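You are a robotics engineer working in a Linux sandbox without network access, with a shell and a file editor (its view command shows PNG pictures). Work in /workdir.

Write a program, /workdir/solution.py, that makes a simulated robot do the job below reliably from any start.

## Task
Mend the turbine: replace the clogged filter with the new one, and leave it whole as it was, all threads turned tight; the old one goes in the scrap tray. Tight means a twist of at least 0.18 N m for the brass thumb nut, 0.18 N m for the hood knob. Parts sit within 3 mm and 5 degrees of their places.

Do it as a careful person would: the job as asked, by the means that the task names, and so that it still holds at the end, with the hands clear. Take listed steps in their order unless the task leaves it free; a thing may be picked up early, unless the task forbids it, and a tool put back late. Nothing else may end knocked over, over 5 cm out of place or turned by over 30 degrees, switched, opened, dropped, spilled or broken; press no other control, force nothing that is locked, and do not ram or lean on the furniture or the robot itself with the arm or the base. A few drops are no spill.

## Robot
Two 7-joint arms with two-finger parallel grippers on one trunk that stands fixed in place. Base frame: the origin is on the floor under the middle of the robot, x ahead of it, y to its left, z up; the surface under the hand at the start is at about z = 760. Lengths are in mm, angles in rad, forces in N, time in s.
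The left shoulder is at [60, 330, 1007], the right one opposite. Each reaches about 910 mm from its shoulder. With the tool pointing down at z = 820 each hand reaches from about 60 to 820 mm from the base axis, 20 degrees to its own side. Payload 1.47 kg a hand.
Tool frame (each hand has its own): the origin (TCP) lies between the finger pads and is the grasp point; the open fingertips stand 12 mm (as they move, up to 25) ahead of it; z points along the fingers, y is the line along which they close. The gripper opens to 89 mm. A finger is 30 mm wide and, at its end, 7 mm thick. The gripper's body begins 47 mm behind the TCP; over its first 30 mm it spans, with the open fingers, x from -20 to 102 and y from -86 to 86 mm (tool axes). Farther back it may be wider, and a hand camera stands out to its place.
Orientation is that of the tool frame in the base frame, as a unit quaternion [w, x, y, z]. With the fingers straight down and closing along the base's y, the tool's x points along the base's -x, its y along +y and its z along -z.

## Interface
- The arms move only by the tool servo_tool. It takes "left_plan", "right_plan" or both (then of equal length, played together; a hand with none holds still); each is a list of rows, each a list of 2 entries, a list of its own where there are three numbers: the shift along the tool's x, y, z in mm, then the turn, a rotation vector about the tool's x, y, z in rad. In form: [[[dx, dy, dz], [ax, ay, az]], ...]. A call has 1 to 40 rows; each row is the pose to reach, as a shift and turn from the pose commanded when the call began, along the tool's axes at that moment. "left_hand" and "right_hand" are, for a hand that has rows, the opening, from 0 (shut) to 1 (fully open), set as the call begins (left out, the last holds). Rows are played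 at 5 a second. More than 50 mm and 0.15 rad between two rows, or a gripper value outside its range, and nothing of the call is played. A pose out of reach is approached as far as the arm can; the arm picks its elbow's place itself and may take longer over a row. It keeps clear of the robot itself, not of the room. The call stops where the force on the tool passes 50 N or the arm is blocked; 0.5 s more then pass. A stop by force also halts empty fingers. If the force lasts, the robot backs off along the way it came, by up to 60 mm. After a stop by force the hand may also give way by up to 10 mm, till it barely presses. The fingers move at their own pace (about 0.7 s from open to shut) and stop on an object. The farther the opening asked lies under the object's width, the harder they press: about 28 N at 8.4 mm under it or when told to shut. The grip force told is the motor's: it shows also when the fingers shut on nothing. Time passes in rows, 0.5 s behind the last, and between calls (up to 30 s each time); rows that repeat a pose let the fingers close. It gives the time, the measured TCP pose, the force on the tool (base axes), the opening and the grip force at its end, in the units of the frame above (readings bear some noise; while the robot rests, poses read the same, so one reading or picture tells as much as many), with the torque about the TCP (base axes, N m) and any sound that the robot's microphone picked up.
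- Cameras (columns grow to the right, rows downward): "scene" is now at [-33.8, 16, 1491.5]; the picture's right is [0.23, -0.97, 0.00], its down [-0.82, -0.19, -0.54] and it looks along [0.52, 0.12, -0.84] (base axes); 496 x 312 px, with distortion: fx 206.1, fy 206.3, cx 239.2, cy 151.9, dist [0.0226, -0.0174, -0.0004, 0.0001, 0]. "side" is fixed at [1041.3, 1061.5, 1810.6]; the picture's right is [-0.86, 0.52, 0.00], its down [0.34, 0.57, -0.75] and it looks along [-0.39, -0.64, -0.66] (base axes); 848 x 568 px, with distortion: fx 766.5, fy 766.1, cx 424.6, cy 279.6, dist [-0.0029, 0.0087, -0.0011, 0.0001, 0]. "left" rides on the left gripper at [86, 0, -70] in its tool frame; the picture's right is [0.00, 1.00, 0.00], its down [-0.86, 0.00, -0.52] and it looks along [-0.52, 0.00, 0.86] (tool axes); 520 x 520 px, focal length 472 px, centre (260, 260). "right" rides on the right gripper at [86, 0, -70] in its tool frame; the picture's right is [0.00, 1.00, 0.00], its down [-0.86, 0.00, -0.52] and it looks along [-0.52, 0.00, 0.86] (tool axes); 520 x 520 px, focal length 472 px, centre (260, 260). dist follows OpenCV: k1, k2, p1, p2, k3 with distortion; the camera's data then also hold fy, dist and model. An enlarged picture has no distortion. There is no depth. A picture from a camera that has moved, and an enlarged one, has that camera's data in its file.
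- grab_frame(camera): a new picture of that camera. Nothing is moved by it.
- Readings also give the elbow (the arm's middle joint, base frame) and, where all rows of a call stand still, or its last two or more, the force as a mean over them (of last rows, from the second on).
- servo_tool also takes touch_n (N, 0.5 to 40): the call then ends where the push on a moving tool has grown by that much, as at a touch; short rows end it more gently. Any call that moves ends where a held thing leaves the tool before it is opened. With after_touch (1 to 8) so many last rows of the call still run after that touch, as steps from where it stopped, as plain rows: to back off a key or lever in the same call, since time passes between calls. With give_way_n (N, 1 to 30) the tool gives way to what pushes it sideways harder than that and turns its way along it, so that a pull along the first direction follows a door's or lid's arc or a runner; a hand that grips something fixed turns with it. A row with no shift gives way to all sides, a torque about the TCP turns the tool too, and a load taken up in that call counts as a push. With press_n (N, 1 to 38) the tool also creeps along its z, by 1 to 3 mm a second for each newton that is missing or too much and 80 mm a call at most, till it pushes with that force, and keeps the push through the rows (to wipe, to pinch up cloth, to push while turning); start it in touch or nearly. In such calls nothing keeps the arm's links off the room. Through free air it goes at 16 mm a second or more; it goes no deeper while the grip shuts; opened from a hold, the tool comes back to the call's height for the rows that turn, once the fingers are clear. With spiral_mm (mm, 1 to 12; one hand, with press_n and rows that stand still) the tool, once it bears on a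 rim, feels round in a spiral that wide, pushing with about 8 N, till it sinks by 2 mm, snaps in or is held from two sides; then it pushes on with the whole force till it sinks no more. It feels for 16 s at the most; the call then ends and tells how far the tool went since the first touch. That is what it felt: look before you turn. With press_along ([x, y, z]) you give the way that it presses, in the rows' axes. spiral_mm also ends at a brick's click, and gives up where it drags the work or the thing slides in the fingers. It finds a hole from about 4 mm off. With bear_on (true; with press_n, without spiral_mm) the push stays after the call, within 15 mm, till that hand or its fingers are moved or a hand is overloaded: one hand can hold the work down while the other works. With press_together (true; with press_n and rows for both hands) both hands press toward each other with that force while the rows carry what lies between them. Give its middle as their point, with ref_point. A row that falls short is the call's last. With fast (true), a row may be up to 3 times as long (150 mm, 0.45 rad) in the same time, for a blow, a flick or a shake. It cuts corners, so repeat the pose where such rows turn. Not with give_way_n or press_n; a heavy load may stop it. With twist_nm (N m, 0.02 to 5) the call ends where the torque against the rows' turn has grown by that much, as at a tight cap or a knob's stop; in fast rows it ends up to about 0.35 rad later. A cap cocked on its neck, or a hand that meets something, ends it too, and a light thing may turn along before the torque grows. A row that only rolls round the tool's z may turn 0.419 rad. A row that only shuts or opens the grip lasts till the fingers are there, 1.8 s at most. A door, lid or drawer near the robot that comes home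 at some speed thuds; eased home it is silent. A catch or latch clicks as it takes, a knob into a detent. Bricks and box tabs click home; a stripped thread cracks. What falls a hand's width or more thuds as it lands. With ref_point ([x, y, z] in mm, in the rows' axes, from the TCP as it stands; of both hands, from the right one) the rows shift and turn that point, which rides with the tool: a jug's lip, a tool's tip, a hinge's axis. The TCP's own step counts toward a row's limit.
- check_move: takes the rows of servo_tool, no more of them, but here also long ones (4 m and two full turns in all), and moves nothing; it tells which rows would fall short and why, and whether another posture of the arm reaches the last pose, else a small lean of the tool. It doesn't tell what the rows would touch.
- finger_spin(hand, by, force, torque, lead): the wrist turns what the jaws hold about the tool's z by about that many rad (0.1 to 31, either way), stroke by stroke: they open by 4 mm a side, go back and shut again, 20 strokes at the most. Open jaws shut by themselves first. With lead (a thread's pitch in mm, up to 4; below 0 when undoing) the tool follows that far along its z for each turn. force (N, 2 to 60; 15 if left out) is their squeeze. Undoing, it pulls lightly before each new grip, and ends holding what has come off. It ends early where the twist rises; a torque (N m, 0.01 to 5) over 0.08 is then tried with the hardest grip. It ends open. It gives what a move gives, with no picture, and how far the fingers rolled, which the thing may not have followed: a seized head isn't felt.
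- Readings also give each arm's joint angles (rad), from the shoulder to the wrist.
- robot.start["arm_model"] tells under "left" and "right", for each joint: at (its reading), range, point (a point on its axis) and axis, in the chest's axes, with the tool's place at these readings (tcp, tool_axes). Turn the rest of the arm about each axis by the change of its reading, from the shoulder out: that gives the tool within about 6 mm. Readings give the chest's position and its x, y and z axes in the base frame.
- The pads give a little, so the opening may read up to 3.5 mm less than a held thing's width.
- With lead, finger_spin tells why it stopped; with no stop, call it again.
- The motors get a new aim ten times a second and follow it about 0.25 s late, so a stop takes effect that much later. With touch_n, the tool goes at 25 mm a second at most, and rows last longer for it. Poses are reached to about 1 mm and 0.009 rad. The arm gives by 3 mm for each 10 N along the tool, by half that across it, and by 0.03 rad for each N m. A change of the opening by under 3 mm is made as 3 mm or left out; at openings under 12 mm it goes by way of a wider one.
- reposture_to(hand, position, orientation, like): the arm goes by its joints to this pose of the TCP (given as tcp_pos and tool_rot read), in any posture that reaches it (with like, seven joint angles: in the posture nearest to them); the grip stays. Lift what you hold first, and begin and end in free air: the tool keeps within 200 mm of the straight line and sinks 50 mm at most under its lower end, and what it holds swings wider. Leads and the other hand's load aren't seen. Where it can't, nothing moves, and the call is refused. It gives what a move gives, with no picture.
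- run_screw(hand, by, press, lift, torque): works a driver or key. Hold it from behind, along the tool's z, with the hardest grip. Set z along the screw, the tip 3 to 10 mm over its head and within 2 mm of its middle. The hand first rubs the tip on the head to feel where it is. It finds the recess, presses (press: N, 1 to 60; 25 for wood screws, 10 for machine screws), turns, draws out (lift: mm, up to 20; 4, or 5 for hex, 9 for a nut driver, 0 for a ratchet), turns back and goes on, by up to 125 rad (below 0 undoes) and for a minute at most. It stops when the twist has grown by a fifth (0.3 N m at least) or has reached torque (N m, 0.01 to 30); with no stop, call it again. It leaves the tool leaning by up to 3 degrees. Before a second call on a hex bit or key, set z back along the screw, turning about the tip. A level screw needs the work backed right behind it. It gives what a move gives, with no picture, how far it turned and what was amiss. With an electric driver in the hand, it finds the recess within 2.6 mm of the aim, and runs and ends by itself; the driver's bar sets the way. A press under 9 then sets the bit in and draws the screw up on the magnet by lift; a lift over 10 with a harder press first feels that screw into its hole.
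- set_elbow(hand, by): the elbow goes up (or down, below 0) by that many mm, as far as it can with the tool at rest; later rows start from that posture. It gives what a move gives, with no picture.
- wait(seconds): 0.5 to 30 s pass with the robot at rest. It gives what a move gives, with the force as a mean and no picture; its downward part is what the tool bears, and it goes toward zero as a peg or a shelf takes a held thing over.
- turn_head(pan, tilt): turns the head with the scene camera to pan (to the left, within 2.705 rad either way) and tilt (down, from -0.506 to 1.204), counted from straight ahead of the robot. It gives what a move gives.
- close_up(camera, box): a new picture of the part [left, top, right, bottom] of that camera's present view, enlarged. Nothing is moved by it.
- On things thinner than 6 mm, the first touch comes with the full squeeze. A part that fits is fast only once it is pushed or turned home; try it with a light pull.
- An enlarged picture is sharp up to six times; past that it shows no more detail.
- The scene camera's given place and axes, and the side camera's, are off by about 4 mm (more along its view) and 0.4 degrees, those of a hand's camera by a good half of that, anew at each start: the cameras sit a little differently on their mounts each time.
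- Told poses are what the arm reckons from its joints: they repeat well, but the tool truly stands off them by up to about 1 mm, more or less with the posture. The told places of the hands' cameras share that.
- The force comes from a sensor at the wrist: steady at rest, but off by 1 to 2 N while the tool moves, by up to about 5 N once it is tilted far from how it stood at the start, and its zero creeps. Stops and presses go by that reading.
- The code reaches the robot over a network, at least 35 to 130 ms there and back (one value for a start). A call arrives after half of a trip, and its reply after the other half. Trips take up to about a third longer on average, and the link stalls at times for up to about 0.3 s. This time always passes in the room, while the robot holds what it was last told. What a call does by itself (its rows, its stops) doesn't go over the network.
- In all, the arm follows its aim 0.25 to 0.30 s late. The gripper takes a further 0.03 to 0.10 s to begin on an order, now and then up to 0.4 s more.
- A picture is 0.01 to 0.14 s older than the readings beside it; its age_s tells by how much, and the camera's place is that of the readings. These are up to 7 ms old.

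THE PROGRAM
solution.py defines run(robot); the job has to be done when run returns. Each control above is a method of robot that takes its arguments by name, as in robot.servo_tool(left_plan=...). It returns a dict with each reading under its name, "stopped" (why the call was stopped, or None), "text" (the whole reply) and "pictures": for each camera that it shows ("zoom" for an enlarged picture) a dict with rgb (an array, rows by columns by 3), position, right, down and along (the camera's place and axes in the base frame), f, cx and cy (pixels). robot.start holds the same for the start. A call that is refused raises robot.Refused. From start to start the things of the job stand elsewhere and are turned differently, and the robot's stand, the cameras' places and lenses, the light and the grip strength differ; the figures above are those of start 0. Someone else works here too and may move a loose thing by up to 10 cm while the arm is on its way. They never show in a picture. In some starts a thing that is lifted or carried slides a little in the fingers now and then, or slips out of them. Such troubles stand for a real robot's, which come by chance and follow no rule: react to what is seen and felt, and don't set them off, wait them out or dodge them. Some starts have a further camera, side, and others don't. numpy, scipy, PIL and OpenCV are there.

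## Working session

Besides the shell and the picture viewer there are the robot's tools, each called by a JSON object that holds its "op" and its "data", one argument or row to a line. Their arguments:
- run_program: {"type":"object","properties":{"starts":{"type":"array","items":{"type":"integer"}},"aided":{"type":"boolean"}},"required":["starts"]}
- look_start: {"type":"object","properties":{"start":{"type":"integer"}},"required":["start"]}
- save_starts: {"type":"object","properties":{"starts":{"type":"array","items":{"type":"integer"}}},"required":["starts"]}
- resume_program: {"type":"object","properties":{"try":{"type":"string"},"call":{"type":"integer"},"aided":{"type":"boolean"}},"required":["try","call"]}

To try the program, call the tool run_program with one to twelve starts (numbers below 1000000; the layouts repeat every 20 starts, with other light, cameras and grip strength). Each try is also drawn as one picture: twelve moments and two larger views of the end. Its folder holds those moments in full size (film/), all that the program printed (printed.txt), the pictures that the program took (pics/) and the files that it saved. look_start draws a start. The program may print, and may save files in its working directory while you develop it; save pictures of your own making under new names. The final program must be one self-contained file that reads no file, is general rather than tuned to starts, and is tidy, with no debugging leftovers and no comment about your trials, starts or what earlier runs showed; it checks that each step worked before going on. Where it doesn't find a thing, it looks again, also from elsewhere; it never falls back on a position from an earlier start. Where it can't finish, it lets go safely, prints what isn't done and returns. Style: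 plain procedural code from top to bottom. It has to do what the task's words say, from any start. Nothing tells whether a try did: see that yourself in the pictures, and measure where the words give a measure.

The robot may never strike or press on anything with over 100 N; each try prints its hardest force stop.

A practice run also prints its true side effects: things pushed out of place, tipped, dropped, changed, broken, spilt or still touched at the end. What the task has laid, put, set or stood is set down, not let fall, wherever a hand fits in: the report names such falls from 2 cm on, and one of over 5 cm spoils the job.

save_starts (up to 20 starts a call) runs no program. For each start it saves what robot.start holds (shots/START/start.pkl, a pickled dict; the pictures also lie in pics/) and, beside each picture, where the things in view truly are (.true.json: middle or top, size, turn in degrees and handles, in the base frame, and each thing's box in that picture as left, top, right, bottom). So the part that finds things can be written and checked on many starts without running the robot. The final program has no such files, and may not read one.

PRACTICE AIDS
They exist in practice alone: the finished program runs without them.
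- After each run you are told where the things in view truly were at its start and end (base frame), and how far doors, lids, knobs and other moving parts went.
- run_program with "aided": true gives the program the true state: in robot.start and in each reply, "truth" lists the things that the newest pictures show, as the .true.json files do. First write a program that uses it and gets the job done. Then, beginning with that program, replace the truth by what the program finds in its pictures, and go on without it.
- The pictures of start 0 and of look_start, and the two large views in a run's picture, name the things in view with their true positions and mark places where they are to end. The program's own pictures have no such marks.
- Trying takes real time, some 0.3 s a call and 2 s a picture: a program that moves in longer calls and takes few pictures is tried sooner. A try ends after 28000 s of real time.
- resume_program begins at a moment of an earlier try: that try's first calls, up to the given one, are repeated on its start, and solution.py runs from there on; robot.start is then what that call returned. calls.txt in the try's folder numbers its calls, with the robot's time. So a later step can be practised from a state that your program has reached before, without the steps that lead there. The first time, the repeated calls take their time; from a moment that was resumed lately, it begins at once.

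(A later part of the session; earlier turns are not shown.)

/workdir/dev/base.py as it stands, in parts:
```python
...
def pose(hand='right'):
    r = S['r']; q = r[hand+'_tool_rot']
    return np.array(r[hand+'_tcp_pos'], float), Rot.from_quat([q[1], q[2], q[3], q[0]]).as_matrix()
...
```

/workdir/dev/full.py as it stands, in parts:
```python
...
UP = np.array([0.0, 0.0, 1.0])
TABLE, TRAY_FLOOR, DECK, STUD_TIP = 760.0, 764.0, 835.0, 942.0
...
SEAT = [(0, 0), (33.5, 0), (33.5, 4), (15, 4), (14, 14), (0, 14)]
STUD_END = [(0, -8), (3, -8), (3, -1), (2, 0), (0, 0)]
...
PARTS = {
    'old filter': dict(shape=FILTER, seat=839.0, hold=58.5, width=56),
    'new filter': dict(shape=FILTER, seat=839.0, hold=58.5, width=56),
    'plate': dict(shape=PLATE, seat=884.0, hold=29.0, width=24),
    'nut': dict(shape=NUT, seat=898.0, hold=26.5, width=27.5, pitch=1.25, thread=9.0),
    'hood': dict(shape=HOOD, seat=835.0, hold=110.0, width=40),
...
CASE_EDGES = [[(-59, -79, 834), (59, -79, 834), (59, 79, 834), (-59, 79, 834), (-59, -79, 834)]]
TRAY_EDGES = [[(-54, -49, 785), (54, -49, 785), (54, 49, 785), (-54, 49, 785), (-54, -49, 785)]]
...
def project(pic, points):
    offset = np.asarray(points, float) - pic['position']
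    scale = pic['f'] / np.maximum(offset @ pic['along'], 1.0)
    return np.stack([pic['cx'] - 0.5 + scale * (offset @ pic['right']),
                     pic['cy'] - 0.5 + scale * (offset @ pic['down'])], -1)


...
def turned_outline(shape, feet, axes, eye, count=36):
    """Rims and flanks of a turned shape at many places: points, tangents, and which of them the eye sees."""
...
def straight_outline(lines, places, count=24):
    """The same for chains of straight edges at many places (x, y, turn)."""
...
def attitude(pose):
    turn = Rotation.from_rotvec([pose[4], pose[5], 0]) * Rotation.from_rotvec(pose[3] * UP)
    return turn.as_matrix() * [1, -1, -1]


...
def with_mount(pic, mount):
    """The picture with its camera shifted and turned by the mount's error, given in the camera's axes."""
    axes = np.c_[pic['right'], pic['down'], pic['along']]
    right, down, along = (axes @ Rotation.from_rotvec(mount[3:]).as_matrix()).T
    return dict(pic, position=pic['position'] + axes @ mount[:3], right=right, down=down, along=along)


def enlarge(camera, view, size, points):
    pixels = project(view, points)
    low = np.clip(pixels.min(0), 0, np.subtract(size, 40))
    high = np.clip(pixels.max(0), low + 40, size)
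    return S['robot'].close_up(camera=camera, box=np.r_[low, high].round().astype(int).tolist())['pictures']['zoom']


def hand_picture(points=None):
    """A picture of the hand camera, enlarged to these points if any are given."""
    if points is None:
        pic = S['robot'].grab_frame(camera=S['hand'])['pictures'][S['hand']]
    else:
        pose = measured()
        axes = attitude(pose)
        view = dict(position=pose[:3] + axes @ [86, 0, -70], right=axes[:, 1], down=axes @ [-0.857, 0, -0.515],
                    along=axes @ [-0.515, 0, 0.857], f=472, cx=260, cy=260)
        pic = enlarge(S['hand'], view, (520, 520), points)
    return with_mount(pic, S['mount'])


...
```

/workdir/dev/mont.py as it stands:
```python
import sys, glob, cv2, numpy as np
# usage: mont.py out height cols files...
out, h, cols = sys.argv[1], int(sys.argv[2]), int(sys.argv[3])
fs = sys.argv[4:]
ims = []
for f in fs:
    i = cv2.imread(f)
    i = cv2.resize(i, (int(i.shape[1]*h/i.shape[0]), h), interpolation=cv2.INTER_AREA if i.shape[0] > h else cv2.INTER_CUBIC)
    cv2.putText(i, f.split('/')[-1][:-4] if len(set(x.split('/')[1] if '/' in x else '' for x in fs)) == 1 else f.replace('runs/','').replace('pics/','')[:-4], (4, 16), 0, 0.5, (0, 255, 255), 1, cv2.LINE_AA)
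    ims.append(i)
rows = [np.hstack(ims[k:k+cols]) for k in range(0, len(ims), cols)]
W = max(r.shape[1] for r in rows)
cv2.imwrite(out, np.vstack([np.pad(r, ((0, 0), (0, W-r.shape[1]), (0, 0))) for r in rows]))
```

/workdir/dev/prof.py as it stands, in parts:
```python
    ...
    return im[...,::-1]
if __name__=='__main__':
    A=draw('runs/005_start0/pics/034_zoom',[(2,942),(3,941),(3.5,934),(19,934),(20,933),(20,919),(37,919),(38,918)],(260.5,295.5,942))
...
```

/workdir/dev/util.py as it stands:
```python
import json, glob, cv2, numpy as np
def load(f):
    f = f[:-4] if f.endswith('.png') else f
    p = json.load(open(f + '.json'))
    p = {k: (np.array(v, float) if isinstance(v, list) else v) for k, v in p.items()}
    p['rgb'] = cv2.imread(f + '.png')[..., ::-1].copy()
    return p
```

{"op": "run_program", "data": {
  "starts": [40,44],
  "aided": true
}}

```text
start 40: the program ran to its end; ended at 556 s after 88 calls; force stops 0; side effects: none; picture: runs/016_start40/film.png
truly, at the start (base frame, mm): new filter middle [409.0, 217.0, 782.0], turned 162.0 degrees; filter hood middle [425.0, 70.0, 884.0], turned -90.0 degrees; hood knob middle [425.0, 70.0, 942.0], turned -90.0 degrees; scrap tray top [440.0, -120.0, 764.0], turned -90.0 degrees; rack pole middle [584.0, 268.0, 874.0], turned -152.0 degrees; spray turbine leaflet middle [419.0, 480.0, 893.0], turned -90.0 degrees; rack pole middle [598.0, 93.0, 874.0], turned 161.0 degrees; spray turbine middle [425.0, 77.0, 851.0], turned -90.0 degrees; scrap tray middle [440.0, -120.0, 772.0], turned -90.0 degrees
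truly, at the end (base frame, mm): new filter middle [409.0, 217.0, 782.0], turned 162.0 degrees; filter plate middle [425.0, 70.0, 891.0], turned -90.0 degrees; filter hood middle [462.0, -291.0, 809.0], turned -133.0 degrees; brass thumb nut middle [425.0, 70.0, 913.0], turned 146.0 degrees; hood knob middle [340.0, -241.0, 768.0], turned 160.0 degrees; clogged filter middle [425.0, 70.0, 861.0], turned -90.0 degrees; scrap tray top [440.0, -120.0, 764.0], turned -90.0 degrees; spray turbine leaflet middle [419.0, 480.0, 893.0], turned -90.0 degrees
Not done: the nut does not come off its thread

start 44: the program ran to its end; ended at 536 s after 88 calls; force stops 0; side effects: none; picture: runs/016_start44/film.png
truly, at the start (base frame, mm): new filter middle [452.0, 84.0, 782.0], turned -172.0 degrees; filter hood middle [575.0, 70.0, 884.0], turned -90.0 degrees; hood knob middle [575.0, 70.0, 942.0], turned -90.0 degrees; scrap tray top [590.0, -120.0, 764.0], turned -90.0 degrees; scrap tray middle [590.0, -120.0, 772.0], turned -90.0 degrees
truly, at the end (base frame, mm): new filter middle [452.0, 84.0, 782.0], turned -172.0 degrees; filter plate middle [575.0, 70.0, 891.0], turned -90.0 degrees; filter hood middle [462.0, -141.0, 809.0], turned -117.0 degrees; brass thumb nut middle [575.0, 70.0, 913.0], turned -12.0 degrees; hood knob middle [462.0, -59.0, 768.0], turned 112.0 degrees; clogged filter middle [575.0, 70.0, 861.0], turned -90.0 degrees; scrap tray top [590.0, -120.0, 764.0], turned -90.0 degrees
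Not done: the nut does not come off its thread
```

```bash
cd /workdir; grep -v "servo \[" runs/016_start40/log.txt | cut -c1-260; grep -E "calib|mount|tip|held|finge" runs/016_start44/log.txt | cut -c1-230
```

```text
   #1 6s servo  [270.2, 520.5, 1200.1] j7 0.38 F [-0.1, -0.3, 0.3] Tz 0.01 w 88.8  
   #2 13s servo  [270.2, -520.0, 1200.3] j7 0.15 F [-0.2, 0.0, -0.1] Tz 0.0 w 88.8  
#9 14s survey [427.12  73.64] 0.57 0.02 tray [ 443.   -116.5     0.01] 0.73 leaflet [418.12 486.14   0.01] 0.74 filter [409.62 219.64] 0.66
   #11 17s servo  [269.9, -519.9, 1200.3] j7 0.15 F [-0.1, 0.2, 0.1] Tz -0.02 w 88.8  
   #12 23s servo  [426.4, 73.3, 1042.8] j7 0.12 F [-0.3, 0.1, 0.1] Tz 0.0 w 88.8  
#13 23s top knob pic 13 [423.96  70.07] support 0.64 TRUE [425.0, 70.0, 942.0] tilt 0 z [934.0, 951.0]
   #14 25s servo  [424.1, 68.6, 993.3] j7 0.12 F [0.1, -0.1, -0.1] Tz 0.01 w 88.8  
#15 25s tip knob pic 15 [424.08  70.01] support 0.31 TRUE [425.0, 70.0, 942.0] tilt 0 z [934.0, 951.0]
   #16 30s servo  [423.8, 69.8, 1044.4] j7 2.16 F [0.0, 0.2, -0.1] Tz -0.01 w 88.8  
#17 30s calib knob pic 17 [424.13  68.42] support 0.35 TRUE [425.0, 70.0, 942.0] tilt 0 z [934.0, 951.0]
   #18 35s servo  [457.9, 39.8, 1019.5] j7 0.03 F [-0.1, -0.1, 0.0] Tz 0.0 w 88.8  
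#19 35s calib knob pic 19 [424.22  70.2 ] support 0.32 TRUE [425.0, 70.0, 942.0] tilt 0 z [934.0, 951.0]
   #20 37s servo  [390.8, 100.3, 1020.1] j7 0.21 F [0.1, 0.1, -0.4] Tz 0.01 w 88.8  
#21 37s calib knob pic 21 [423.89  70.71] support 0.38 TRUE [425.0, 70.0, 942.0] tilt 0 z [934.0, 951.0]
   #22 39s servo  [397.1, 40.4, 999.6] j7 0.05 F [0.0, -0.1, 0.3] Tz 0.01 w 88.8  
#23 39s calib knob pic 23 [423.19  68.98] support 0.35 TRUE [425.0, 70.0, 942.0] tilt 0 z [934.0, 951.0]
   #24 41s servo  [424.4, 70.0, 1044.8] j7 0.11 F [0.1, 0.0, -0.1] Tz 0.0 w 88.8  
#25 41s calib knob pic 25 [424.03  69.54] support 0.35 TRUE [425.0, 70.0, 942.0] tilt 0 z [934.0, 951.0]
   #26 45s servo  [424.1, 70.5, 1045.4] j7 -1.91 F [-0.2, 0.2, -0.3] Tz 0.01 w 88.8  
#27 45s calib knob pic 27 [422.91  68.23] support 0.32 TRUE [425.0, 70.0, 942.0] tilt 0 z [934.0, 951.0]
#27 45s mount [ 0.44 -1.11 -1.14] [-9.49  0.7  -3.89] stud [423.68  68.88] res [-0.18 -0.08  0.37  0.44 -0.    0.88 -0.01 -0.23 -0.27  0.03  0.23 -0.07]
   #28 46s servo  [424.0, 70.4, 1045.4] j7 -1.91 F [-0.1, 0.2, -0.2] Tz 0.0 w 88.8  
   #29 51s servo  [423.4, 68.2, 1045.1] j7 0.10 F [0.1, 0.3, 0.0] Tz -0.01 w 88.8  
#30 51s top knob pic 30 [423.99  69.11] support 0.66 TRUE [425.0, 70.0, 942.0] tilt 0 z [934.0, 951.0]
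   #31 53s servo  [424.0, 69.5, 994.5] j7 0.12 F [-0.1, 0.2, 0.0] Tz 0.01 w 88.8  
#32 53s tip knob pic 32 [424.62  69.33] support 0.34 TRUE [425.0, 70.0, 942.0] tilt 0 z [934.0, 951.0]
   #33 54s servo  [423.9, 69.4, 994.7] j7 0.12 F [-0.2, 0.3, 0.0] Tz 0.01 w 43.5  
   #34 57s servo  [424.8, 68.7, 981.2] j7 1.65 F [-0.2, 0.5, -0.2] Tz 0.01 w 43.5  
   #35 58s servo  [424.4, 69.8, 977.1] j7 1.65 F [-0.1, 0.3, 0.0] Tz 0.0 w 43.5  
   #36 60s servo {'touch_n': 4.0} [424.4, 70.0, 960.6] j7 1.66 F [0.2, 0.4, 0.0] Tz 0.02 w 43.5  
   #37 62s servo  [424.9, 70.3, 961.4] j7 1.66 F [2.7, 4.2, -0.1] Tz 0.05 w 29.5  
#38 62s held knob pic 38 [ 8.94 -1.36  0.21] support 0.23 TRUE [425.0, 70.0, 942.0] tilt 0 z [934.0, 951.0]
   #39 126s finge {'by': -31, 'force': 15, 'torque': 0.45, 'lead': np.float64(-1.0)} [424.8, 69.5, 964.7] j7 -3.06 F [0.4, 0.4, -0.2] Tz 0.0 w 44.8  {'fingers rolled': -17.453, 'strokes': 6}
   #40 200s finge {'by': -31, 'force': 15, 'torque': 0.45, 'lead': np.float64(-1.0)} [425.1, 69.9, 966.7] j7 -3.06 F [0.6, 0.4, -0.2] Tz 0.0 w 44.0  {'fingers rolled': -15.708, 'strokes': 6}
   #41 230s finge {'by': -31, 'force': 15, 'torque': 0.45, 'lead': np.float64(-1.0)} [424.7, 69.3, 972.9] j7 -3.06 F [0.6, 0.6, -0.6] Tz 0.0 w 28.8 it has come off its thread and is still held {'fingers rolled': -6.283, 'strokes': 3}
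   #42 231s servo  [424.7, 69.3, 972.7] j7 -3.06 F [0.6, 0.6, -0.7] Tz 0.01 w 28.8  
   #43 232s servo {'touch_n': 8.0} [424.5, 69.0, 980.4] j7 -3.07 F [0.4, 0.0, 0.1] Tz -0.02 w 28.8  
   #44 239s servo  [339.5, -241.0, 822.5] j7 -0.54 F [0.4, 0.1, -0.3] Tz 0.0 w 28.8  
#45 239s held knob pic 45 [-1.09  2.62 -0.03] support 0.36 TRUE [340.0, -241.0, 804.0] tilt 1 z [795.0, 812.0]
   #46 241s servo  [340.6, -241.2, 797.4] j7 -0.51 F [0.6, 0.4, -0.2] Tz 0.01 w 28.8  
   #47 243s servo {'touch_n': 3.0} [341.0, -240.7, 787.7] j7 -0.49 F [0.5, 0.3, 0.7] Tz 0.0 w 28.8 stopped in row 9 (right hand): the force on the tool changed by as much as was asked; the commanded pose now lies on the row's line, as far along as the tool go 
#47 243s set down knob [ 339.55 -241.26  760.  ] dz -1.89
   #48 244s servo  [341.0, -240.7, 787.7] j7 -0.49 F [0.6, 0.4, 0.1] Tz 0.01 w 44.0  
   #49 245s servo  [340.8, -240.9, 813.0] j7 -0.51 F [0.6, 0.1, -0.1] Tz 0.0 w 44.0  
   #50 246s servo  [340.8, -240.7, 812.9] j7 -0.51 F [0.4, 0.7, 0.0] Tz 0.0 w 88.8  
   #51 250s servo  [424.9, 69.4, 1045.1] j7 -0.33 F [0.6, 0.2, -0.3] Tz -0.02 w 88.8  
#52 250s top hood pic 52 [424.28  70.  ] support 0.51 TRUE [425.0, 70.0, 884.0] tilt 0 z [835.0, 934.0]
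   #53 252s servo  [424.1, 69.9, 994.8] j7 -0.35 F [0.4, 0.1, 0.1] Tz -0.01 w 88.8  
#54 252s tip hood pic 54 [424.69  70.18] support 0.57 TRUE [425.0, 70.0, 884.0] tilt 0 z [835.0, 934.0]
   #55 254s servo  [424.2, 69.9, 994.8] j7 -0.35 F [0.4, 0.1, 0.0] Tz -0.01 w 53.6  
   #56 254s servo  [424.7, 70.7, 977.2] j7 -0.36 F [0.4, 0.2, -0.4] Tz 0.01 w 53.6  
   #57 255s servo  [424.5, 69.8, 960.9] j7 -0.38 F [0.5, 0.2, 0.2] Tz -0.01 w 53.6  
   #58 257s servo {'touch_n': 4.0} [424.5, 70.1, 945.0] j7 -0.39 F [0.4, 0.5, -0.1] Tz 0.0 w 53.6  
   #59 259s servo  [424.6, 70.2, 945.2] j7 -0.39 F [0.4, 0.7, -0.1] Tz 0.01 w 39.2  
#60 259s held hood pic 60 [-0.75  2.44  0.01] support 0.4 TRUE [425.0, 70.0, 885.0] tilt 0 z [835.0, 934.0]
   #61 266s servo {'touch_n': 8.0} [424.9, 69.9, 1064.0] j7 -0.33 F [0.5, 0.0, -1.1] Tz 0.01 w 39.2  
   #62 270s servo  [459.9, -290.7, 903.8] j7 -0.29 F [0.5, 0.3, -1.4] Tz -0.01 w 39.2  
#63 270s held hood pic 63 [-2.38  3.75 -0.  ] support 0.34 TRUE [460.0, -291.0, 843.0] tilt 0 z [794.0, 893.0]
   #64 272s servo  [462.0, -290.5, 881.6] j7 -0.27 F [0.4, 0.6, -0.8] Tz 0.0 w 39.2  
   #65 274s servo {'touch_n': 3.0} [462.0, -291.0, 870.3] j7 -0.25 F [0.3, 0.4, 0.0] Tz 0.0 w 39.2 stopped in row 10 (right hand): the force on the tool changed by as much as was asked; the commanded pose now lies on the row's line, as far along as the tool g 
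#65 274s set down hood [ 459.55 -291.26  760.  ] dz -3.44
   #66 275s servo  [462.0, -291.0, 870.3] j7 -0.25 F [0.4, 0.3, 0.0] Tz -0.01 w 54.5  
   #67 276s servo  [462.3, -290.3, 895.7] j7 -0.28 F [0.2, 0.3, -0.4] Tz 0.0 w 54.5  
   #68 278s servo  [462.3, -290.4, 895.6] j7 -0.28 F [0.4, 0.4, -0.4] Tz 0.0 w 88.8  
   #69 282s servo  [424.9, 69.4, 1045.1] j7 -0.31 F [0.3, 0.0, -0.3] Tz 0.0 w 88.8  
#70 282s top nut pic 70 [423.31  69.34] support 0.64 TRUE [425.0, 70.0, 906.0] tilt 0 z [899.0, 912.0]
   #71 284s servo  [422.7, 68.9, 995.3] j7 -0.33 F [0.6, 0.3, -0.5] Tz -0.01 w 88.8  
#72 284s tip nut pic 72 [424.57  70.09] support 0.56 TRUE [425.0, 70.0, 906.0] tilt 0 z [899.0, 912.0]
   #73 285s servo  [422.7, 68.9, 995.4] j7 -0.33 F [0.6, 0.1, -0.6] Tz 0.0 w 41.2  
   #74 288s servo  [425.0, 70.4, 977.1] j7 1.07 F [0.3, 0.2, -0.2] Tz -0.01 w 41.2  
   #75 289s servo  [424.3, 69.9, 940.5] j7 1.04 F [0.4, 0.2, -0.3] Tz -0.02 w 41.2  
   #76 292s servo {'touch_n': 4.0} [423.8, 70.1, 924.4] j7 1.03 F [0.3, 0.1, -0.5] Tz -0.01 w 41.2  
   #77 293s servo  [424.0, 70.6, 924.5] j7 1.03 F [1.5, 1.7, -0.4] Tz -0.01 w 27.6  
#78 293s held nut pic 78 [-0.94  3.38 -0.01] support 0.11 TRUE [425.0, 70.0, 906.0] tilt 0 z [899.0, 912.0]
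   #79 358s finge {'by': -31, 'force': 15, 'torque': 0.45, 'lead': np.float64(-1.25)} [424.8, 70.4, 927.4] j7 -2.88 F [0.7, -0.2, 0.1] Tz -0.01 w 42.0  {'fingers rolled': -16.755, 'strokes': 6}
   #80 431s finge {'by': -31, 'force': 15, 'torque': 0.45, 'lead': np.float64(-1.25)} [425.2, 70.4, 931.9] j7 -2.72 F [0.8, 0.0, 0.1] Tz 0.01 w 42.4  {'fingers rolled': -15.533, 'strokes': 6}
   #81 504s finge {'by': -31, 'force': 15, 'torque': 0.45, 'lead': np.float64(-1.25)} [424.8, 70.2, 933.2] j7 -1.04 F [0.7, 0.2, 0.0] Tz 0.0 w 41.2 the twist at the wrist rose to the torque asked for {'fingers rolled': -9.966, 'strokes': 7}
   #82 519s finge {'by': -31, 'force': 15, 'torque': 0.45, 'lead': np.float64(-1.25)} [424.9, 70.9, 932.9] j7 -1.04 F [0.5, 0.3, 0.1] Tz 0.01 w 41.2 the twist at the wrist rose to the torque asked for {'fingers rolled': -0.89, 'strokes': 2}
   #83 534s finge {'by': -31, 'force': 15, 'torque': 0.45, 'lead': np.float64(-1.25)} [424.7, 70.3, 932.8] j7 -1.03 F [0.7, 0.8, -0.1] Tz 0.0 w 41.2 the twist at the wrist rose to the torque asked for {'fingers rolled': -0.89, 'strokes': 2}
   #84 548s finge {'by': -31, 'force': 15, 'torque': 0.45, 'lead': np.float64(-1.25)} [424.6, 68.2, 933.1] j7 -1.03 F [0.8, 0.3, -0.1] Tz 0.0 w 41.6 the twist at the wrist rose to the torque asked for {'fingers rolled': -1.047, 'strokes': 2}
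#84 548s SETBACK the nut does not come off its thread
   #85 551s wait {'seconds': 2} [424.6, 68.2, 933.1] j7 -1.03 F [0.8, 0.2, -0.1] Tz 0.01 w 41.6  
#86 548s old filter TRUE [425.0, 70.0, 861.0] tilt 0 z [839.0, 884.0]
#86 548s new filter TRUE [409.0, 217.0, 782.0] tilt 0 z [760.0, 805.0]
#86 548s plate TRUE [425.0, 70.0, 891.0] tilt 0 z [884.0, 898.0]
#86 548s nut TRUE [425.0, 70.0, 913.0] tilt 0 z [907.0, 920.0]
#86 548s hood TRUE [462.0, -291.0, 809.0] tilt 0 z [760.0, 859.0]
#86 548s knob TRUE [340.0, -241.0, 768.0] tilt 0 z [760.0, 777.0]
   #87 556s servo  [268.1, -520.3, 1200.2] j7 -0.23 F [0.8, 0.1, -0.1] Tz 0.0 w 41.6  
#88 556s old filter TRUE [425.0, 70.0, 861.0] tilt 0 z [839.0, 884.0]
#88 556s new filter TRUE [409.0, 217.0, 782.0] tilt 0 z [760.0, 805.0]
#88 556s plate TRUE [425.0, 70.0, 891.0] tilt 0 z [884.0, 898.0]
#88 556s nut TRUE [425.0, 70.0, 913.0] tilt 0 z [907.0, 920.0]
#88 556s hood TRUE [462.0, -291.0, 809.0] tilt 0 z [760.0, 859.0]
#88 556s knob TRUE [340.0, -241.0, 768.0] tilt 0 z [760.0, 777.0]
#15 25s tip knob pic 15 [572.04  69.61] support 0.44 TRUE [575.0, 70.0, 942.0] tilt 0 z [934.0, 951.0]
#17 30s calib knob pic 17 [575.84  70.83] support 0.45 TRUE [575.0, 70.0, 942.0] tilt 0 z [934.0, 951.0]
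#19 34s calib knob pic 19 [572.28  70.69] support 0.38 TRUE [575.0, 70.0, 942.0] tilt 0 z [934.0, 951.0]
#21 36s calib knob pic 21 [572.42  68.91] support 0.44 TRUE [575.0, 70.0, 942.0] tilt 0 z [934.0, 951.0]
#23 38s calib knob pic 23 [573.26  69.52] support 0.45 TRUE [575.0, 70.0, 942.0] tilt 0 z [934.0, 951.0]
#25 40s calib knob pic 25 [573.03  69.1 ] support 0.43 TRUE [575.0, 70.0, 942.0] tilt 0 z [934.0, 951.0]
#27 45s calib knob pic 27 [576.54  67.36] support 0.41 TRUE [575.0, 70.0, 942.0] tilt 0 z [934.0, 951.0]
#27 45s mount [-0.02 -2.57  1.55] [-3.87 -5.23  1.05] stud [575.15  69.26] res [ 0.03  0.38  0.03 -0.7   0.12 -0.08  0.01  0.03 -0.11  0.08 -0.19 -0.02]
#32 52s tip knob pic 32 [574.34  69.78] support 0.4 TRUE [575.0, 70.0, 942.0] tilt 0 z [934.0, 951.0]
#38 60s held knob pic 38 [-1.12  1.22 -0.04] support 0.42 TRUE [575.0, 70.0, 942.0] tilt 0 z [934.0, 951.0]
   #39 125s finge {'by': -31, 'force': 15, 'torque': 0.45, 'lead': np.float64(-1.0)} [575.1, 69.8, 964.4] j7 2.74 F [-0.2, 0.2, 0.2] Tz 0.0 w 44.4  {'fingers rolled': -16.93, 'strokes': 6}
   #40 198s finge {'by': -31, 'force': 15, 'torque': 0.45, 'lead': np.float64(-1.0)} [574.9, 69.6, 967.3] j7 2.75 F [-0.1, 0.2, 0.4] Tz 0.01 w 44.0  {'fingers rolled': -15.708, 'strokes': 6}
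   #41 229s finge {'by': -31, 'force': 15, 'torque': 0.45, 'lead': np.float64(-1.0)} [574.7, 70.6, 973.8] j7 2.74 F [-0.2, 0.2, 0.3] Tz 0.0 w 28.7 it has come off its thread and is still held {'fingers rolled': -6.283, 'strokes': 
#45 238s held knob pic 45 [ 1.41  1.41 -0.03] support 0.32 TRUE [461.0, -61.0, 802.0] tilt 1 z [793.0, 811.0]
#54 250s tip hood pic 54 [574.65  69.62] support 0.54 TRUE [575.0, 70.0, 884.0] tilt 0 z [835.0, 934.0]
#60 257s held hood pic 60 [-0.12  0.19  0.01] support 0.38 TRUE [575.0, 70.0, 885.0] tilt 0 z [835.0, 934.0]
#63 267s held hood pic 63 [-0.69  1.03  0.  ] support 0.44 TRUE [461.0, -141.0, 845.0] tilt 0 z [795.0, 894.0]
#72 279s tip nut pic 72 [574.72  69.49] support 0.52 TRUE [575.0, 70.0, 906.0] tilt 0 z [899.0, 912.0]
#78 288s held nut pic 78 [-3.91  2.53 -0.01] support 0.18 TRUE [575.0, 70.0, 906.0] tilt 0 z [899.0, 912.0]
   #79 354s finge {'by': -31, 'force': 15, 'torque': 0.45, 'lead': np.float64(-1.25)} [575.4, 70.0, 928.5] j7 2.73 F [-0.1, 0.0, 0.4] Tz 0.0 w 41.7  {'fingers rolled': -16.93, 'strokes': 6}
   #80 427s finge {'by': -31, 'force': 15, 'torque': 0.45, 'lead': np.float64(-1.25)} [574.8, 70.0, 931.4] j7 2.73 F [0.2, 0.0, 0.6] Tz 0.01 w 42.0  {'fingers rolled': -15.708, 'strokes': 6}
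   #81 487s finge {'by': -31, 'force': 15, 'torque': 0.45, 'lead': np.float64(-1.25)} [574.7, 69.8, 932.1] j7 1.18 F [0.1, 0.0, 0.8] Tz 0.01 w 40.8 the twist at the wrist rose to the torque asked for {'fingers rolled': -6.44, 'str
   #82 499s finge {'by': -31, 'force': 15, 'torque': 0.45, 'lead': np.float64(-1.25)} [574.8, 69.7, 932.3] j7 1.63 F [0.4, 0.3, 0.8] Tz 0.01 w 42.3 the twist at the wrist rose to the torque asked for {'fingers rolled': -0.192, 'st
   #83 514s finge {'by': -31, 'force': 15, 'torque': 0.45, 'lead': np.float64(-1.25)} [575.9, 71.1, 932.3] j7 1.62 F [0.2, 0.0, 0.9] Tz 0.01 w 41.7 the twist at the wrist rose to the torque asked for {'fingers rolled': -0.908, 'st
   #84 528s finge {'by': -31, 'force': 15, 'torque': 0.45, 'lead': np.float64(-1.25)} [575.6, 71.7, 932.3] j7 1.61 F [0.4, 0.1, 1.1] Tz 0.01 w 41.7 the twist at the wrist rose to the torque asked for {'fingers rolled': -0.908, 'st
```

```bash
cd /workdir; ls runs/00[6-9]_start0; grep -n -i -E "SPIN|finger_spin" runs/00[4-9]_start0/solution.py runs/010_start0/solution.py | cut -c1-220; grep -h -E "nut|pull|PULL" runs/00[6-9]_start0/log.txt | cut -c1-170 | tail -42; python3 dev/mont.py v1.png 400 5 runs/016_start40/pics/{015,017,032,038,045,060,063,072,078}_zoom.png runs/016_start40/pics/086_right.png
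```

```text
runs/006_start0:
calls.txt
film
film.png
pics
printed.txt
solution.py

runs/007_start0:
calls.txt
film
film.png
pics
printed.txt
solution.py

runs/008_start0:
calls.txt
film
film.png
log.txt
pics
printed.txt
solution.py

runs/009_start0:
calls.txt
film
film.png
log.txt
pics
printed.txt
solution.py
runs/004_start0/solution.py:42:        r = note(robot.finger_spin(hand='right', by=-31, force=15, torque=0.45, lead=-1.0)); brief('spin', r)
   T brass thumb nut [425.0, 70.0, 906.0] 82.0 0 [900.0, 913.0]
   T brass thumb nut [421.0, 71.0, 906.0] 92.0 0 [900.0, 913.0]
   T brass thumb nut [421.0, 71.0, 906.0] 92.0 0 [900.0, 913.0]
   T brass thumb nut [421.0, 71.0, 906.0] 92.0 0 [900.0, 913.0]
   T brass thumb nut [425.0, 70.0, 907.0] 66.0 0 [901.0, 914.0]
   T brass thumb nut [425.0, 70.0, 909.0] -140.0 0 [903.0, 916.0]
   T brass thumb nut [425.0, 70.0, 911.0] 14.0 0 [904.0, 917.0]
   T brass thumb nut [425.0, 70.0, 913.0] 170.0 0 [906.0, 919.0]
   T brass thumb nut [425.0, 71.0, 917.0] -18.0 0 [910.0, 924.0]
   T brass thumb nut [424.0, 70.0, 965.0] -18.0 0 [959.0, 972.0]
   T brass thumb nut [424.0, 70.0, 965.0] -18.0 0 [959.0, 972.0]
   T brass thumb nut [340.0, -157.0, 766.0] 91.0 0 [760.0, 773.0][ WARN:0@0.010] global loadsave.cpp:275 findDecoder imread_('runs/016_start40/pics/015_zoom.png'): can't open/read file: check file path/integrity
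Traceback (most recent call last):
  File "/workdir/dev/mont.py", line 8, in <module>
    i = cv2.resize(i, (int(i.shape[1]*h/i.shape[0]), h), interpolation=cv2.INTER_AREA if i.shape[0] > h else cv2.INTER_CUBIC)
                           ^^^^^^^
AttributeError: 'NoneType' object has no attribute 'shape'
```

View /workdir/v1.png

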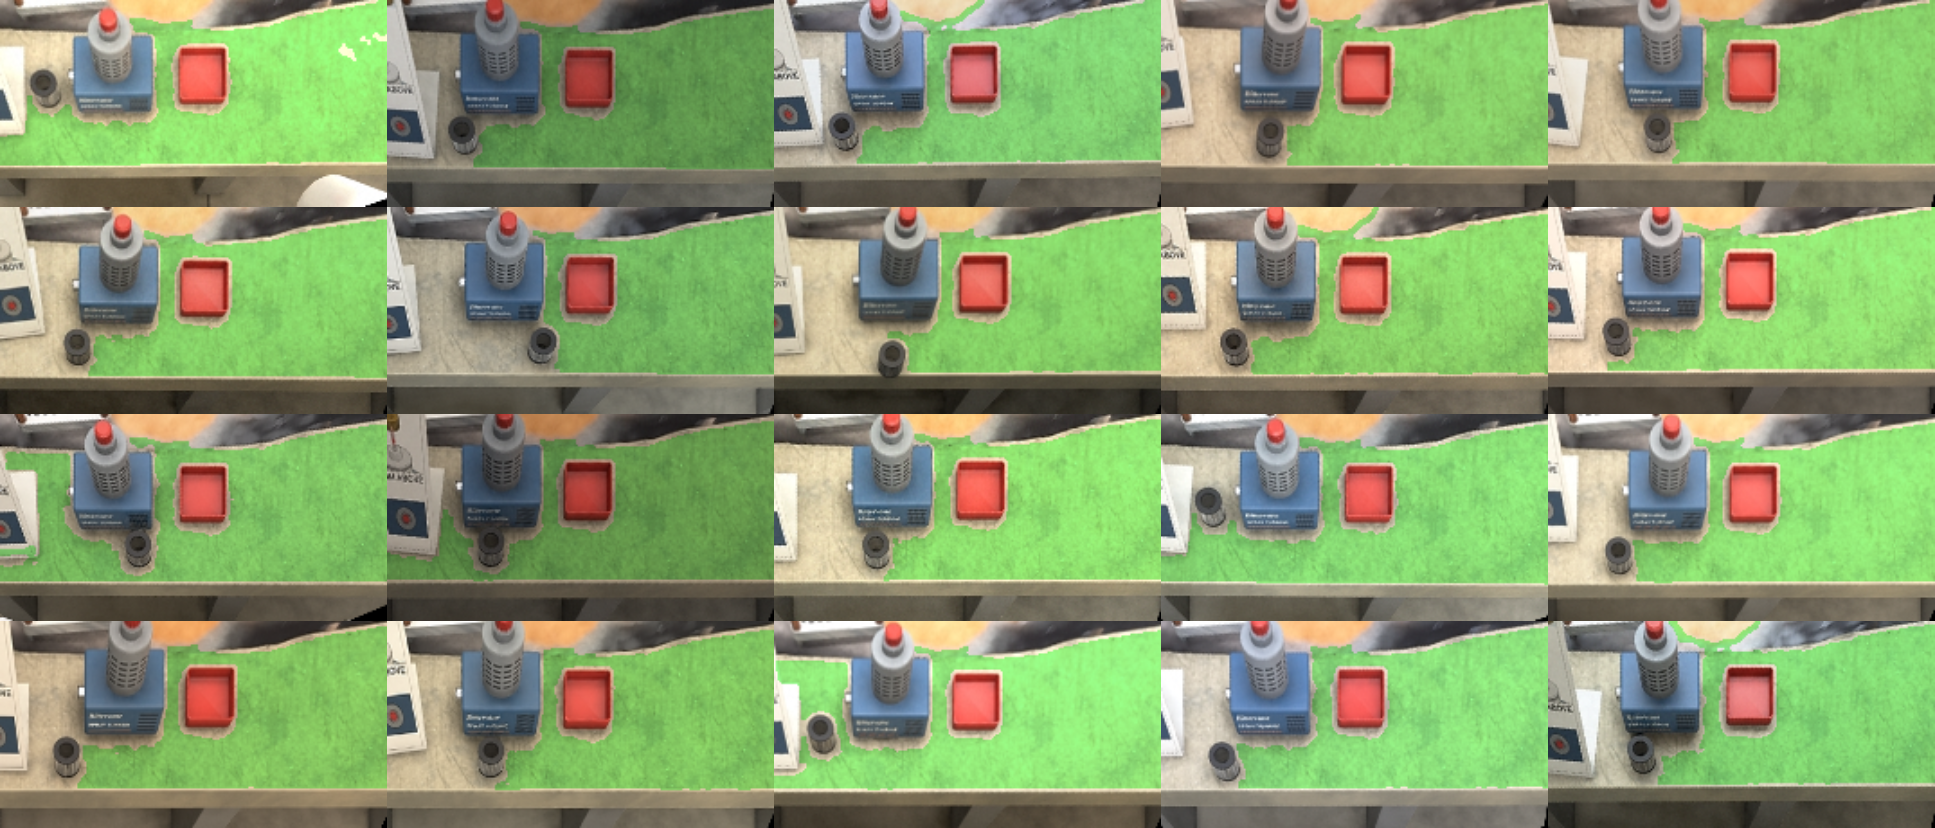

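```bash
cd /workdir; ls runs/016_start40/pics | grep png | tr '\n' ' '; python3 dev/mont.py v1.png 360 5 runs/016_start40/pics/{016,018,033,039,046,061,064,073,079}_zoom.png runs/016_start40/pics/087_right.png; grep -n -B14 -A3 "917.0" runs/009_start0/log.txt | cut -c1-200 | tail -22
```

```text
000_left.png 000_right.png 000_scene.png 000_side.png 006_scene.png 007_zoom.png 008_zoom.png 009_zoom.png 010_zoom.png 011_zoom.png 012_zoom.png 016_right.png 018_zoom.png 021_zoom.png 023_zoom.png 026_zoom.png 028_zoom.png 030_zoom.png 033_zoom.png 037_right.png 039_zoom.png 046_zoom.png 056_zoom.png 064_right.png 066_zoom.png 073_zoom.png 076_zoom.png 084_right.png 086_zoom.png 093_zoom.png 105_right.png 107_zoom.png 46-   T spray turbine [425.0, 77.0, 851.0] -90.0 0 [760.0, 942.0]
47-go [426.   68.7 930.4] -5.20  t 325.9 [426.2, 69.1, 930.6] yaw -5.20 F [1.3, -0.48, -0.03] T [0.04, -0.07, -0.02] w 27.6 28.2  
48-go [426.   68.7 931. ] -2.20  t 328.1 [425.9, 68.7, 931.1] yaw -2.20 F [0.4, -3.8, 2.5] T [0.04, 0.14, -0.02] w 27.6 27.6  
--
50-go [426.   68.7 931. ] -5.20  t 335.3 [425.4, 69.5, 930.2] yaw -5.20 F [-0.3, -0.3, -0.1] T [0.05, -0.06, 0.0] w 37.9 0.0  
51-go [426.   68.7 931. ] -5.20  t 336.3 [426.1, 69.1, 930.3] yaw -5.20 F [0.89, -0.53, -0.05] T [-0.02, -0.09, -0.02] w 28.1 27.7  
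52-go [426.   68.7 931.6] -2.20  t 338.5 [426.1, 69.0, 930.8] yaw -2.20 F [0.8, -2.8, 0.4] T [0.02, -0.02, -0.02] w 28.1 27.9  
53-go [426.   68.7 935.1] -2.20  t 339.7 [426.1, 69.1, 930.8] yaw -2.20 F [3.11, -0.52, -5.81] T [0.07, -0.09, 0.0] w 28.1 27.8  
54-go [426.   68.7 931.6] -5.20  t 345.7 [425.5, 69.9, 931.2] yaw -5.20 F [0.0, -0.2, 0.1] T [0.04, 0.0, 0.0] w 37.9 0.0  
55-go [426.   68.7 931.6] -5.20  t 346.7 [426.0, 69.3, 931.2] yaw -5.20 F [0.84, -0.59, 0.04] T [0.02, -0.06, -0.02] w 27.6 27.6  
56-go [426.   68.7 932.2] -2.20  t 348.9 [425.9, 68.6, 931.9] yaw -2.20 F [0.9, -3.1, 0.8] T [0.08, -0.03, -0.03] w 27.6 27.8  
57-go [426.   68.7 935.7] -2.20  t 350.1 [425.9, 68.7, 931.9] yaw -2.20 F [2.64, -0.9, -4.3] T [0.11, -0.1, -0.01] w 27.6 28.3  
58-go [426.   68.7 932.2] -5.20  t 356.1 [425.7, 69.6, 932.0] yaw -5.20 F [-0.1, -0.2, -0.1] T [0.04, -0.02, 0.0] w 37.6 0.0  
59-   T brass thumb nut [425.0, 70.0, 913.0] 170.0 0 [906.0, 919.0]
60-   T spray turbine [425.0, 77.0, 851.0] -90.0 0 [760.0, 942.0]
61-go [426.   68.7 932.2] -5.20  t 357.2 [426.3, 69.3, 932.1] yaw -5.20 F [0.38, -0.44, -0.01] T [0.01, -0.06, 0.0] w 26.4 28.0  
62-go [426.   68.7 932.8] -2.20  t 359.4 [425.9, 69.5, 932.5] yaw -2.20 F [0.4, -2.8, 0.1] T [0.0, -0.01, 0.01] w 26.4 27.8  
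63-go [426.   68.7 936.3] -2.20  t 360.6 [425.2, 70.0, 936.3] yaw -2.20 F [-0.16, -0.32, -0.58] T [0.04, -0.04, -0.01] w 26.4 28.1  
64:   T brass thumb nut [425.0, 71.0, 917.0] -18.0 0 [910.0, 924.0]
65-   T spray turbine [425.0, 77.0, 851.0] -90.0 0 [760.0, 942.0]
66-go [426.   68.7 985. ] -2.20 {'touch_n': 8} t 363.4 [425.3, 69.3, 985.0] yaw -2.20 F [-0.1, -0.4, -1.0] T [0.07, -0.02, 0.0] w 26.4 27.9  
67-   T brass thumb nut [424.0, 70.0, 965.0] -18.0 0 [959.0, 972.0][ WARN:0@0.008] global loadsave.cpp:275 findDecoder imread_('runs/016_start40/pics/016_zoom.png'): can't open/read file: check file path/integrity
Traceback (most recent call last):
  File "/workdir/dev/mont.py", line 8, in <module>
    i = cv2.resize(i, (int(i.shape[1]*h/i.shape[0]), h), interpolation=cv2.INTER_AREA if i.shape[0] > h else cv2.INTER_CUBIC)
                           ^^^^^^^
AttributeError: 'NoneType' object has no attribute 'shape'
```

View /workdir/v1.png

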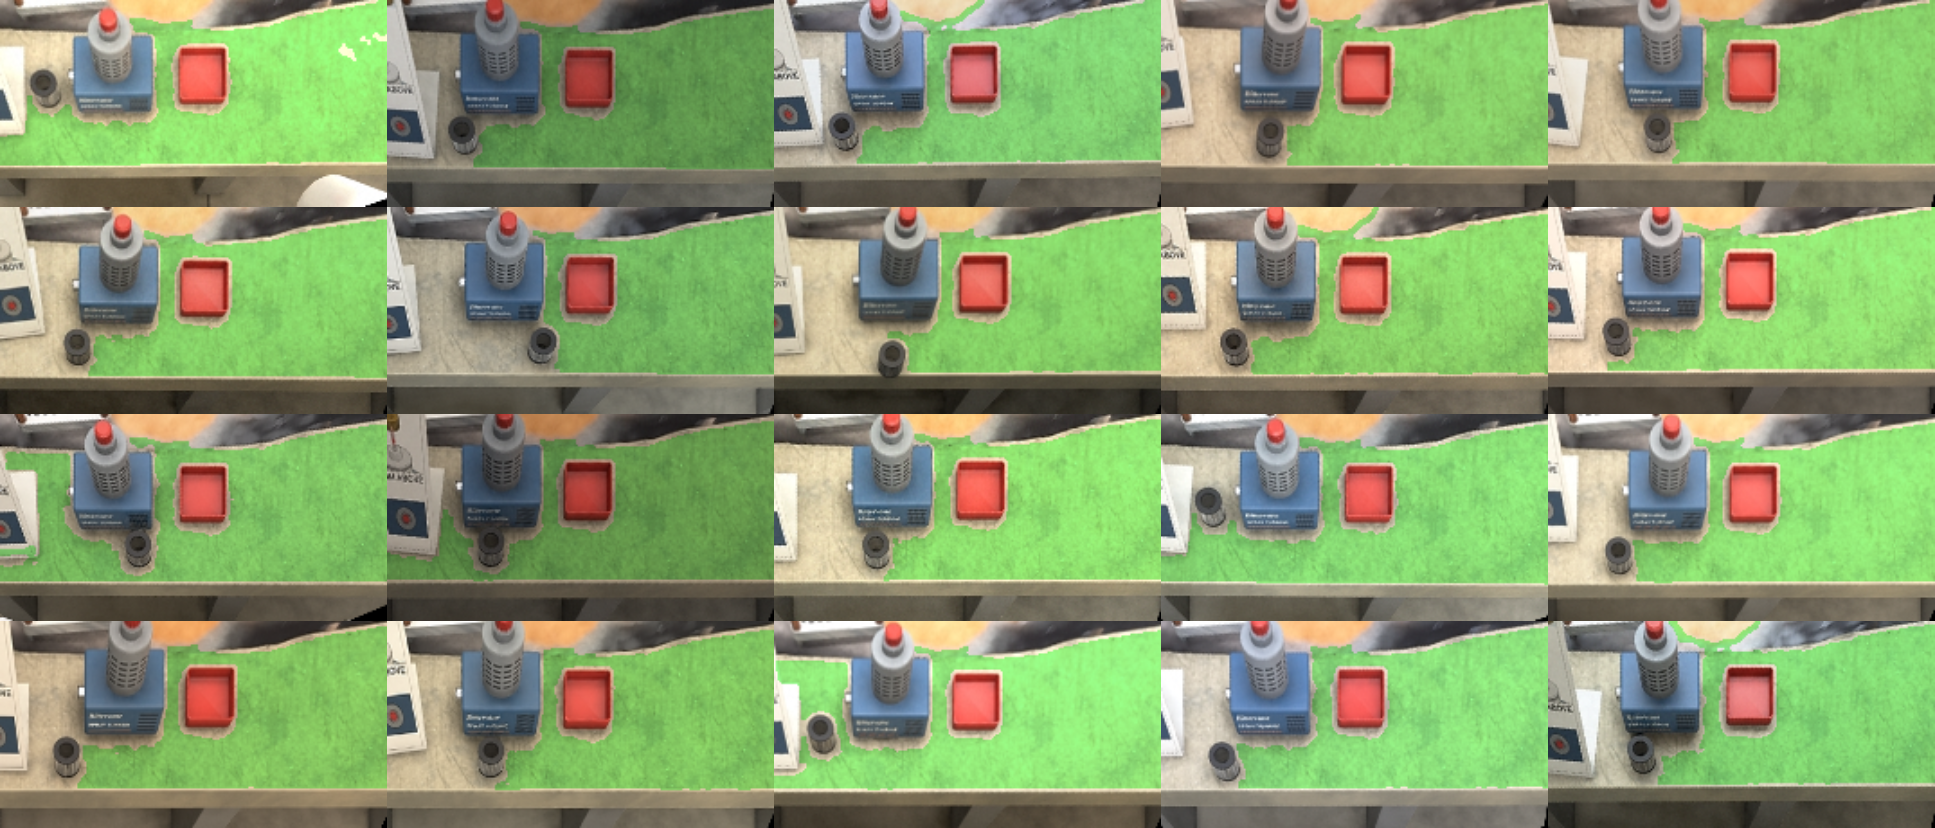

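```bash
cd /workdir; cat > dev/rec.py <<'E'
import sys, os, glob, pickle
sys.path.insert(0,'/workdir/dev')
cwd=os.getcwd(); os.chdir('/tmp')
from full import *
os.chdir(cwd)
from util import load
def files(run):
    calls=[int(l.split()[0]) for l in open(run+'/calls.txt') if l.split()[-1] in('grab_frame','close_up')]
    fs=sorted((f for f in glob.glob(run+'/pics/*.png') if not os.path.basename(f).startswith('000_')),key=lambda f:int(os.path.basename(f).split('_')[0]))
    return dict(zip(calls[len(calls)-len(fs):],fs))
def records(run):
    F=files(run); R=pickle.load(open(run+'/records.pkl','rb'))
    for r in R: r['file']=F.get(r['call']); r['run']=run
    return R
def picture(r): return with_mount(load(r['file']),r['mount'])
def held_model(pic,pose,shape):
    axes=attitude(pose); h=shape[-1][1]
    def model(g):
        x,z,p=g.T; ax=np.stack([np.sin(p),0*x,-np.cos(p)],-1); feet=np.stack([x,0*x,z],-1)-h*ax
        return turned_outline(shape,pose[:3]+feet@axes.T,ax@axes.T,pic['position'])
    return model
def outline_of(r,pic):
    n=r['name']; P=PARTS.get(n,dict(shape=SEAT,seat=DECK)); shape=P['shape']; x=np.array(r['result'])
    if r['tag']=='held': return held_model(pic,r['pose'],shape)((x+[0,P['hold']-shape[-1][1],0])[None])
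    if r['tag'] in('case','tray'): return straight_outline(CASE_EDGES if n=='case' else TRAY_EDGES,x[None])
    z=r.get('level',P['seat'])
    if r['tag']=='tip' and n!='knob': shape,z=STUD_END,STUD_TIP
    return turned_outline(shape,np.array([[*x[:2],z]]),UP,pic['position'])
def overlay(pic,outline,size=400,text=''):
    k=size/pic['rgb'].shape[0]
    im=cv2.resize(pic['rgb'],None,fx=k,fy=k,interpolation=cv2.INTER_AREA if k<1 else cv2.INTER_CUBIC)
    if outline is not None:
        for u,v in (project(pic,outline[0][0][outline[2][0]])+.5)*k-.5: cv2.circle(im,(int(u*16),int(v*16)),18,(0,255,0),-1,cv2.LINE_AA,4)
    cv2.putText(im,text,(3,14),0,.45,(255,255,0),1,cv2.LINE_AA)
    return im[...,::-1]
def sheet(ims,cols=5,out='/workdir/v1.png'):
    rows=[np.hstack(ims[k:k+cols]) for k in range(0,len(ims),cols)]; W=max(r.shape[1] for r in rows)
    cv2.imwrite(out,np.vstack([np.pad(r,((0,0),(0,W-r.shape[1]),(0,0))) for r in rows]))
if __name__=='__main__':
    # rec.py size cols run:call,call ...
    ims=[]
    for a in sys.argv[3:]:
        run,cs=a.split(':'); run=glob.glob('/workdir/runs/'+run)[0]; F=files(run)
        R={r['call']:r for r in records(run)} if os.path.exists(run+'/records.pkl') else {}
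        for c in map(int,cs.split(',')):
            if c in R:
                p=picture(R[c]); ims.append(overlay(p,outline_of(R[c],p),int(sys.argv[1]),'%s #%d %s %.2f'%(run.split('start')[1],c,R[c]['tag'],R[c]['support'])))
            else: ims.append(overlay(load(F[c]),None,int(sys.argv[1]),'%s #%d'%(run.split('start')[1],c)))
    sheet(ims,int(sys.argv[2]))
E
rm v1.png; python3 dev/rec.py 400 5 016_start40:15,17,38,45,60,63,72,78,86 016_start44:78
```

```text
(no output)
```

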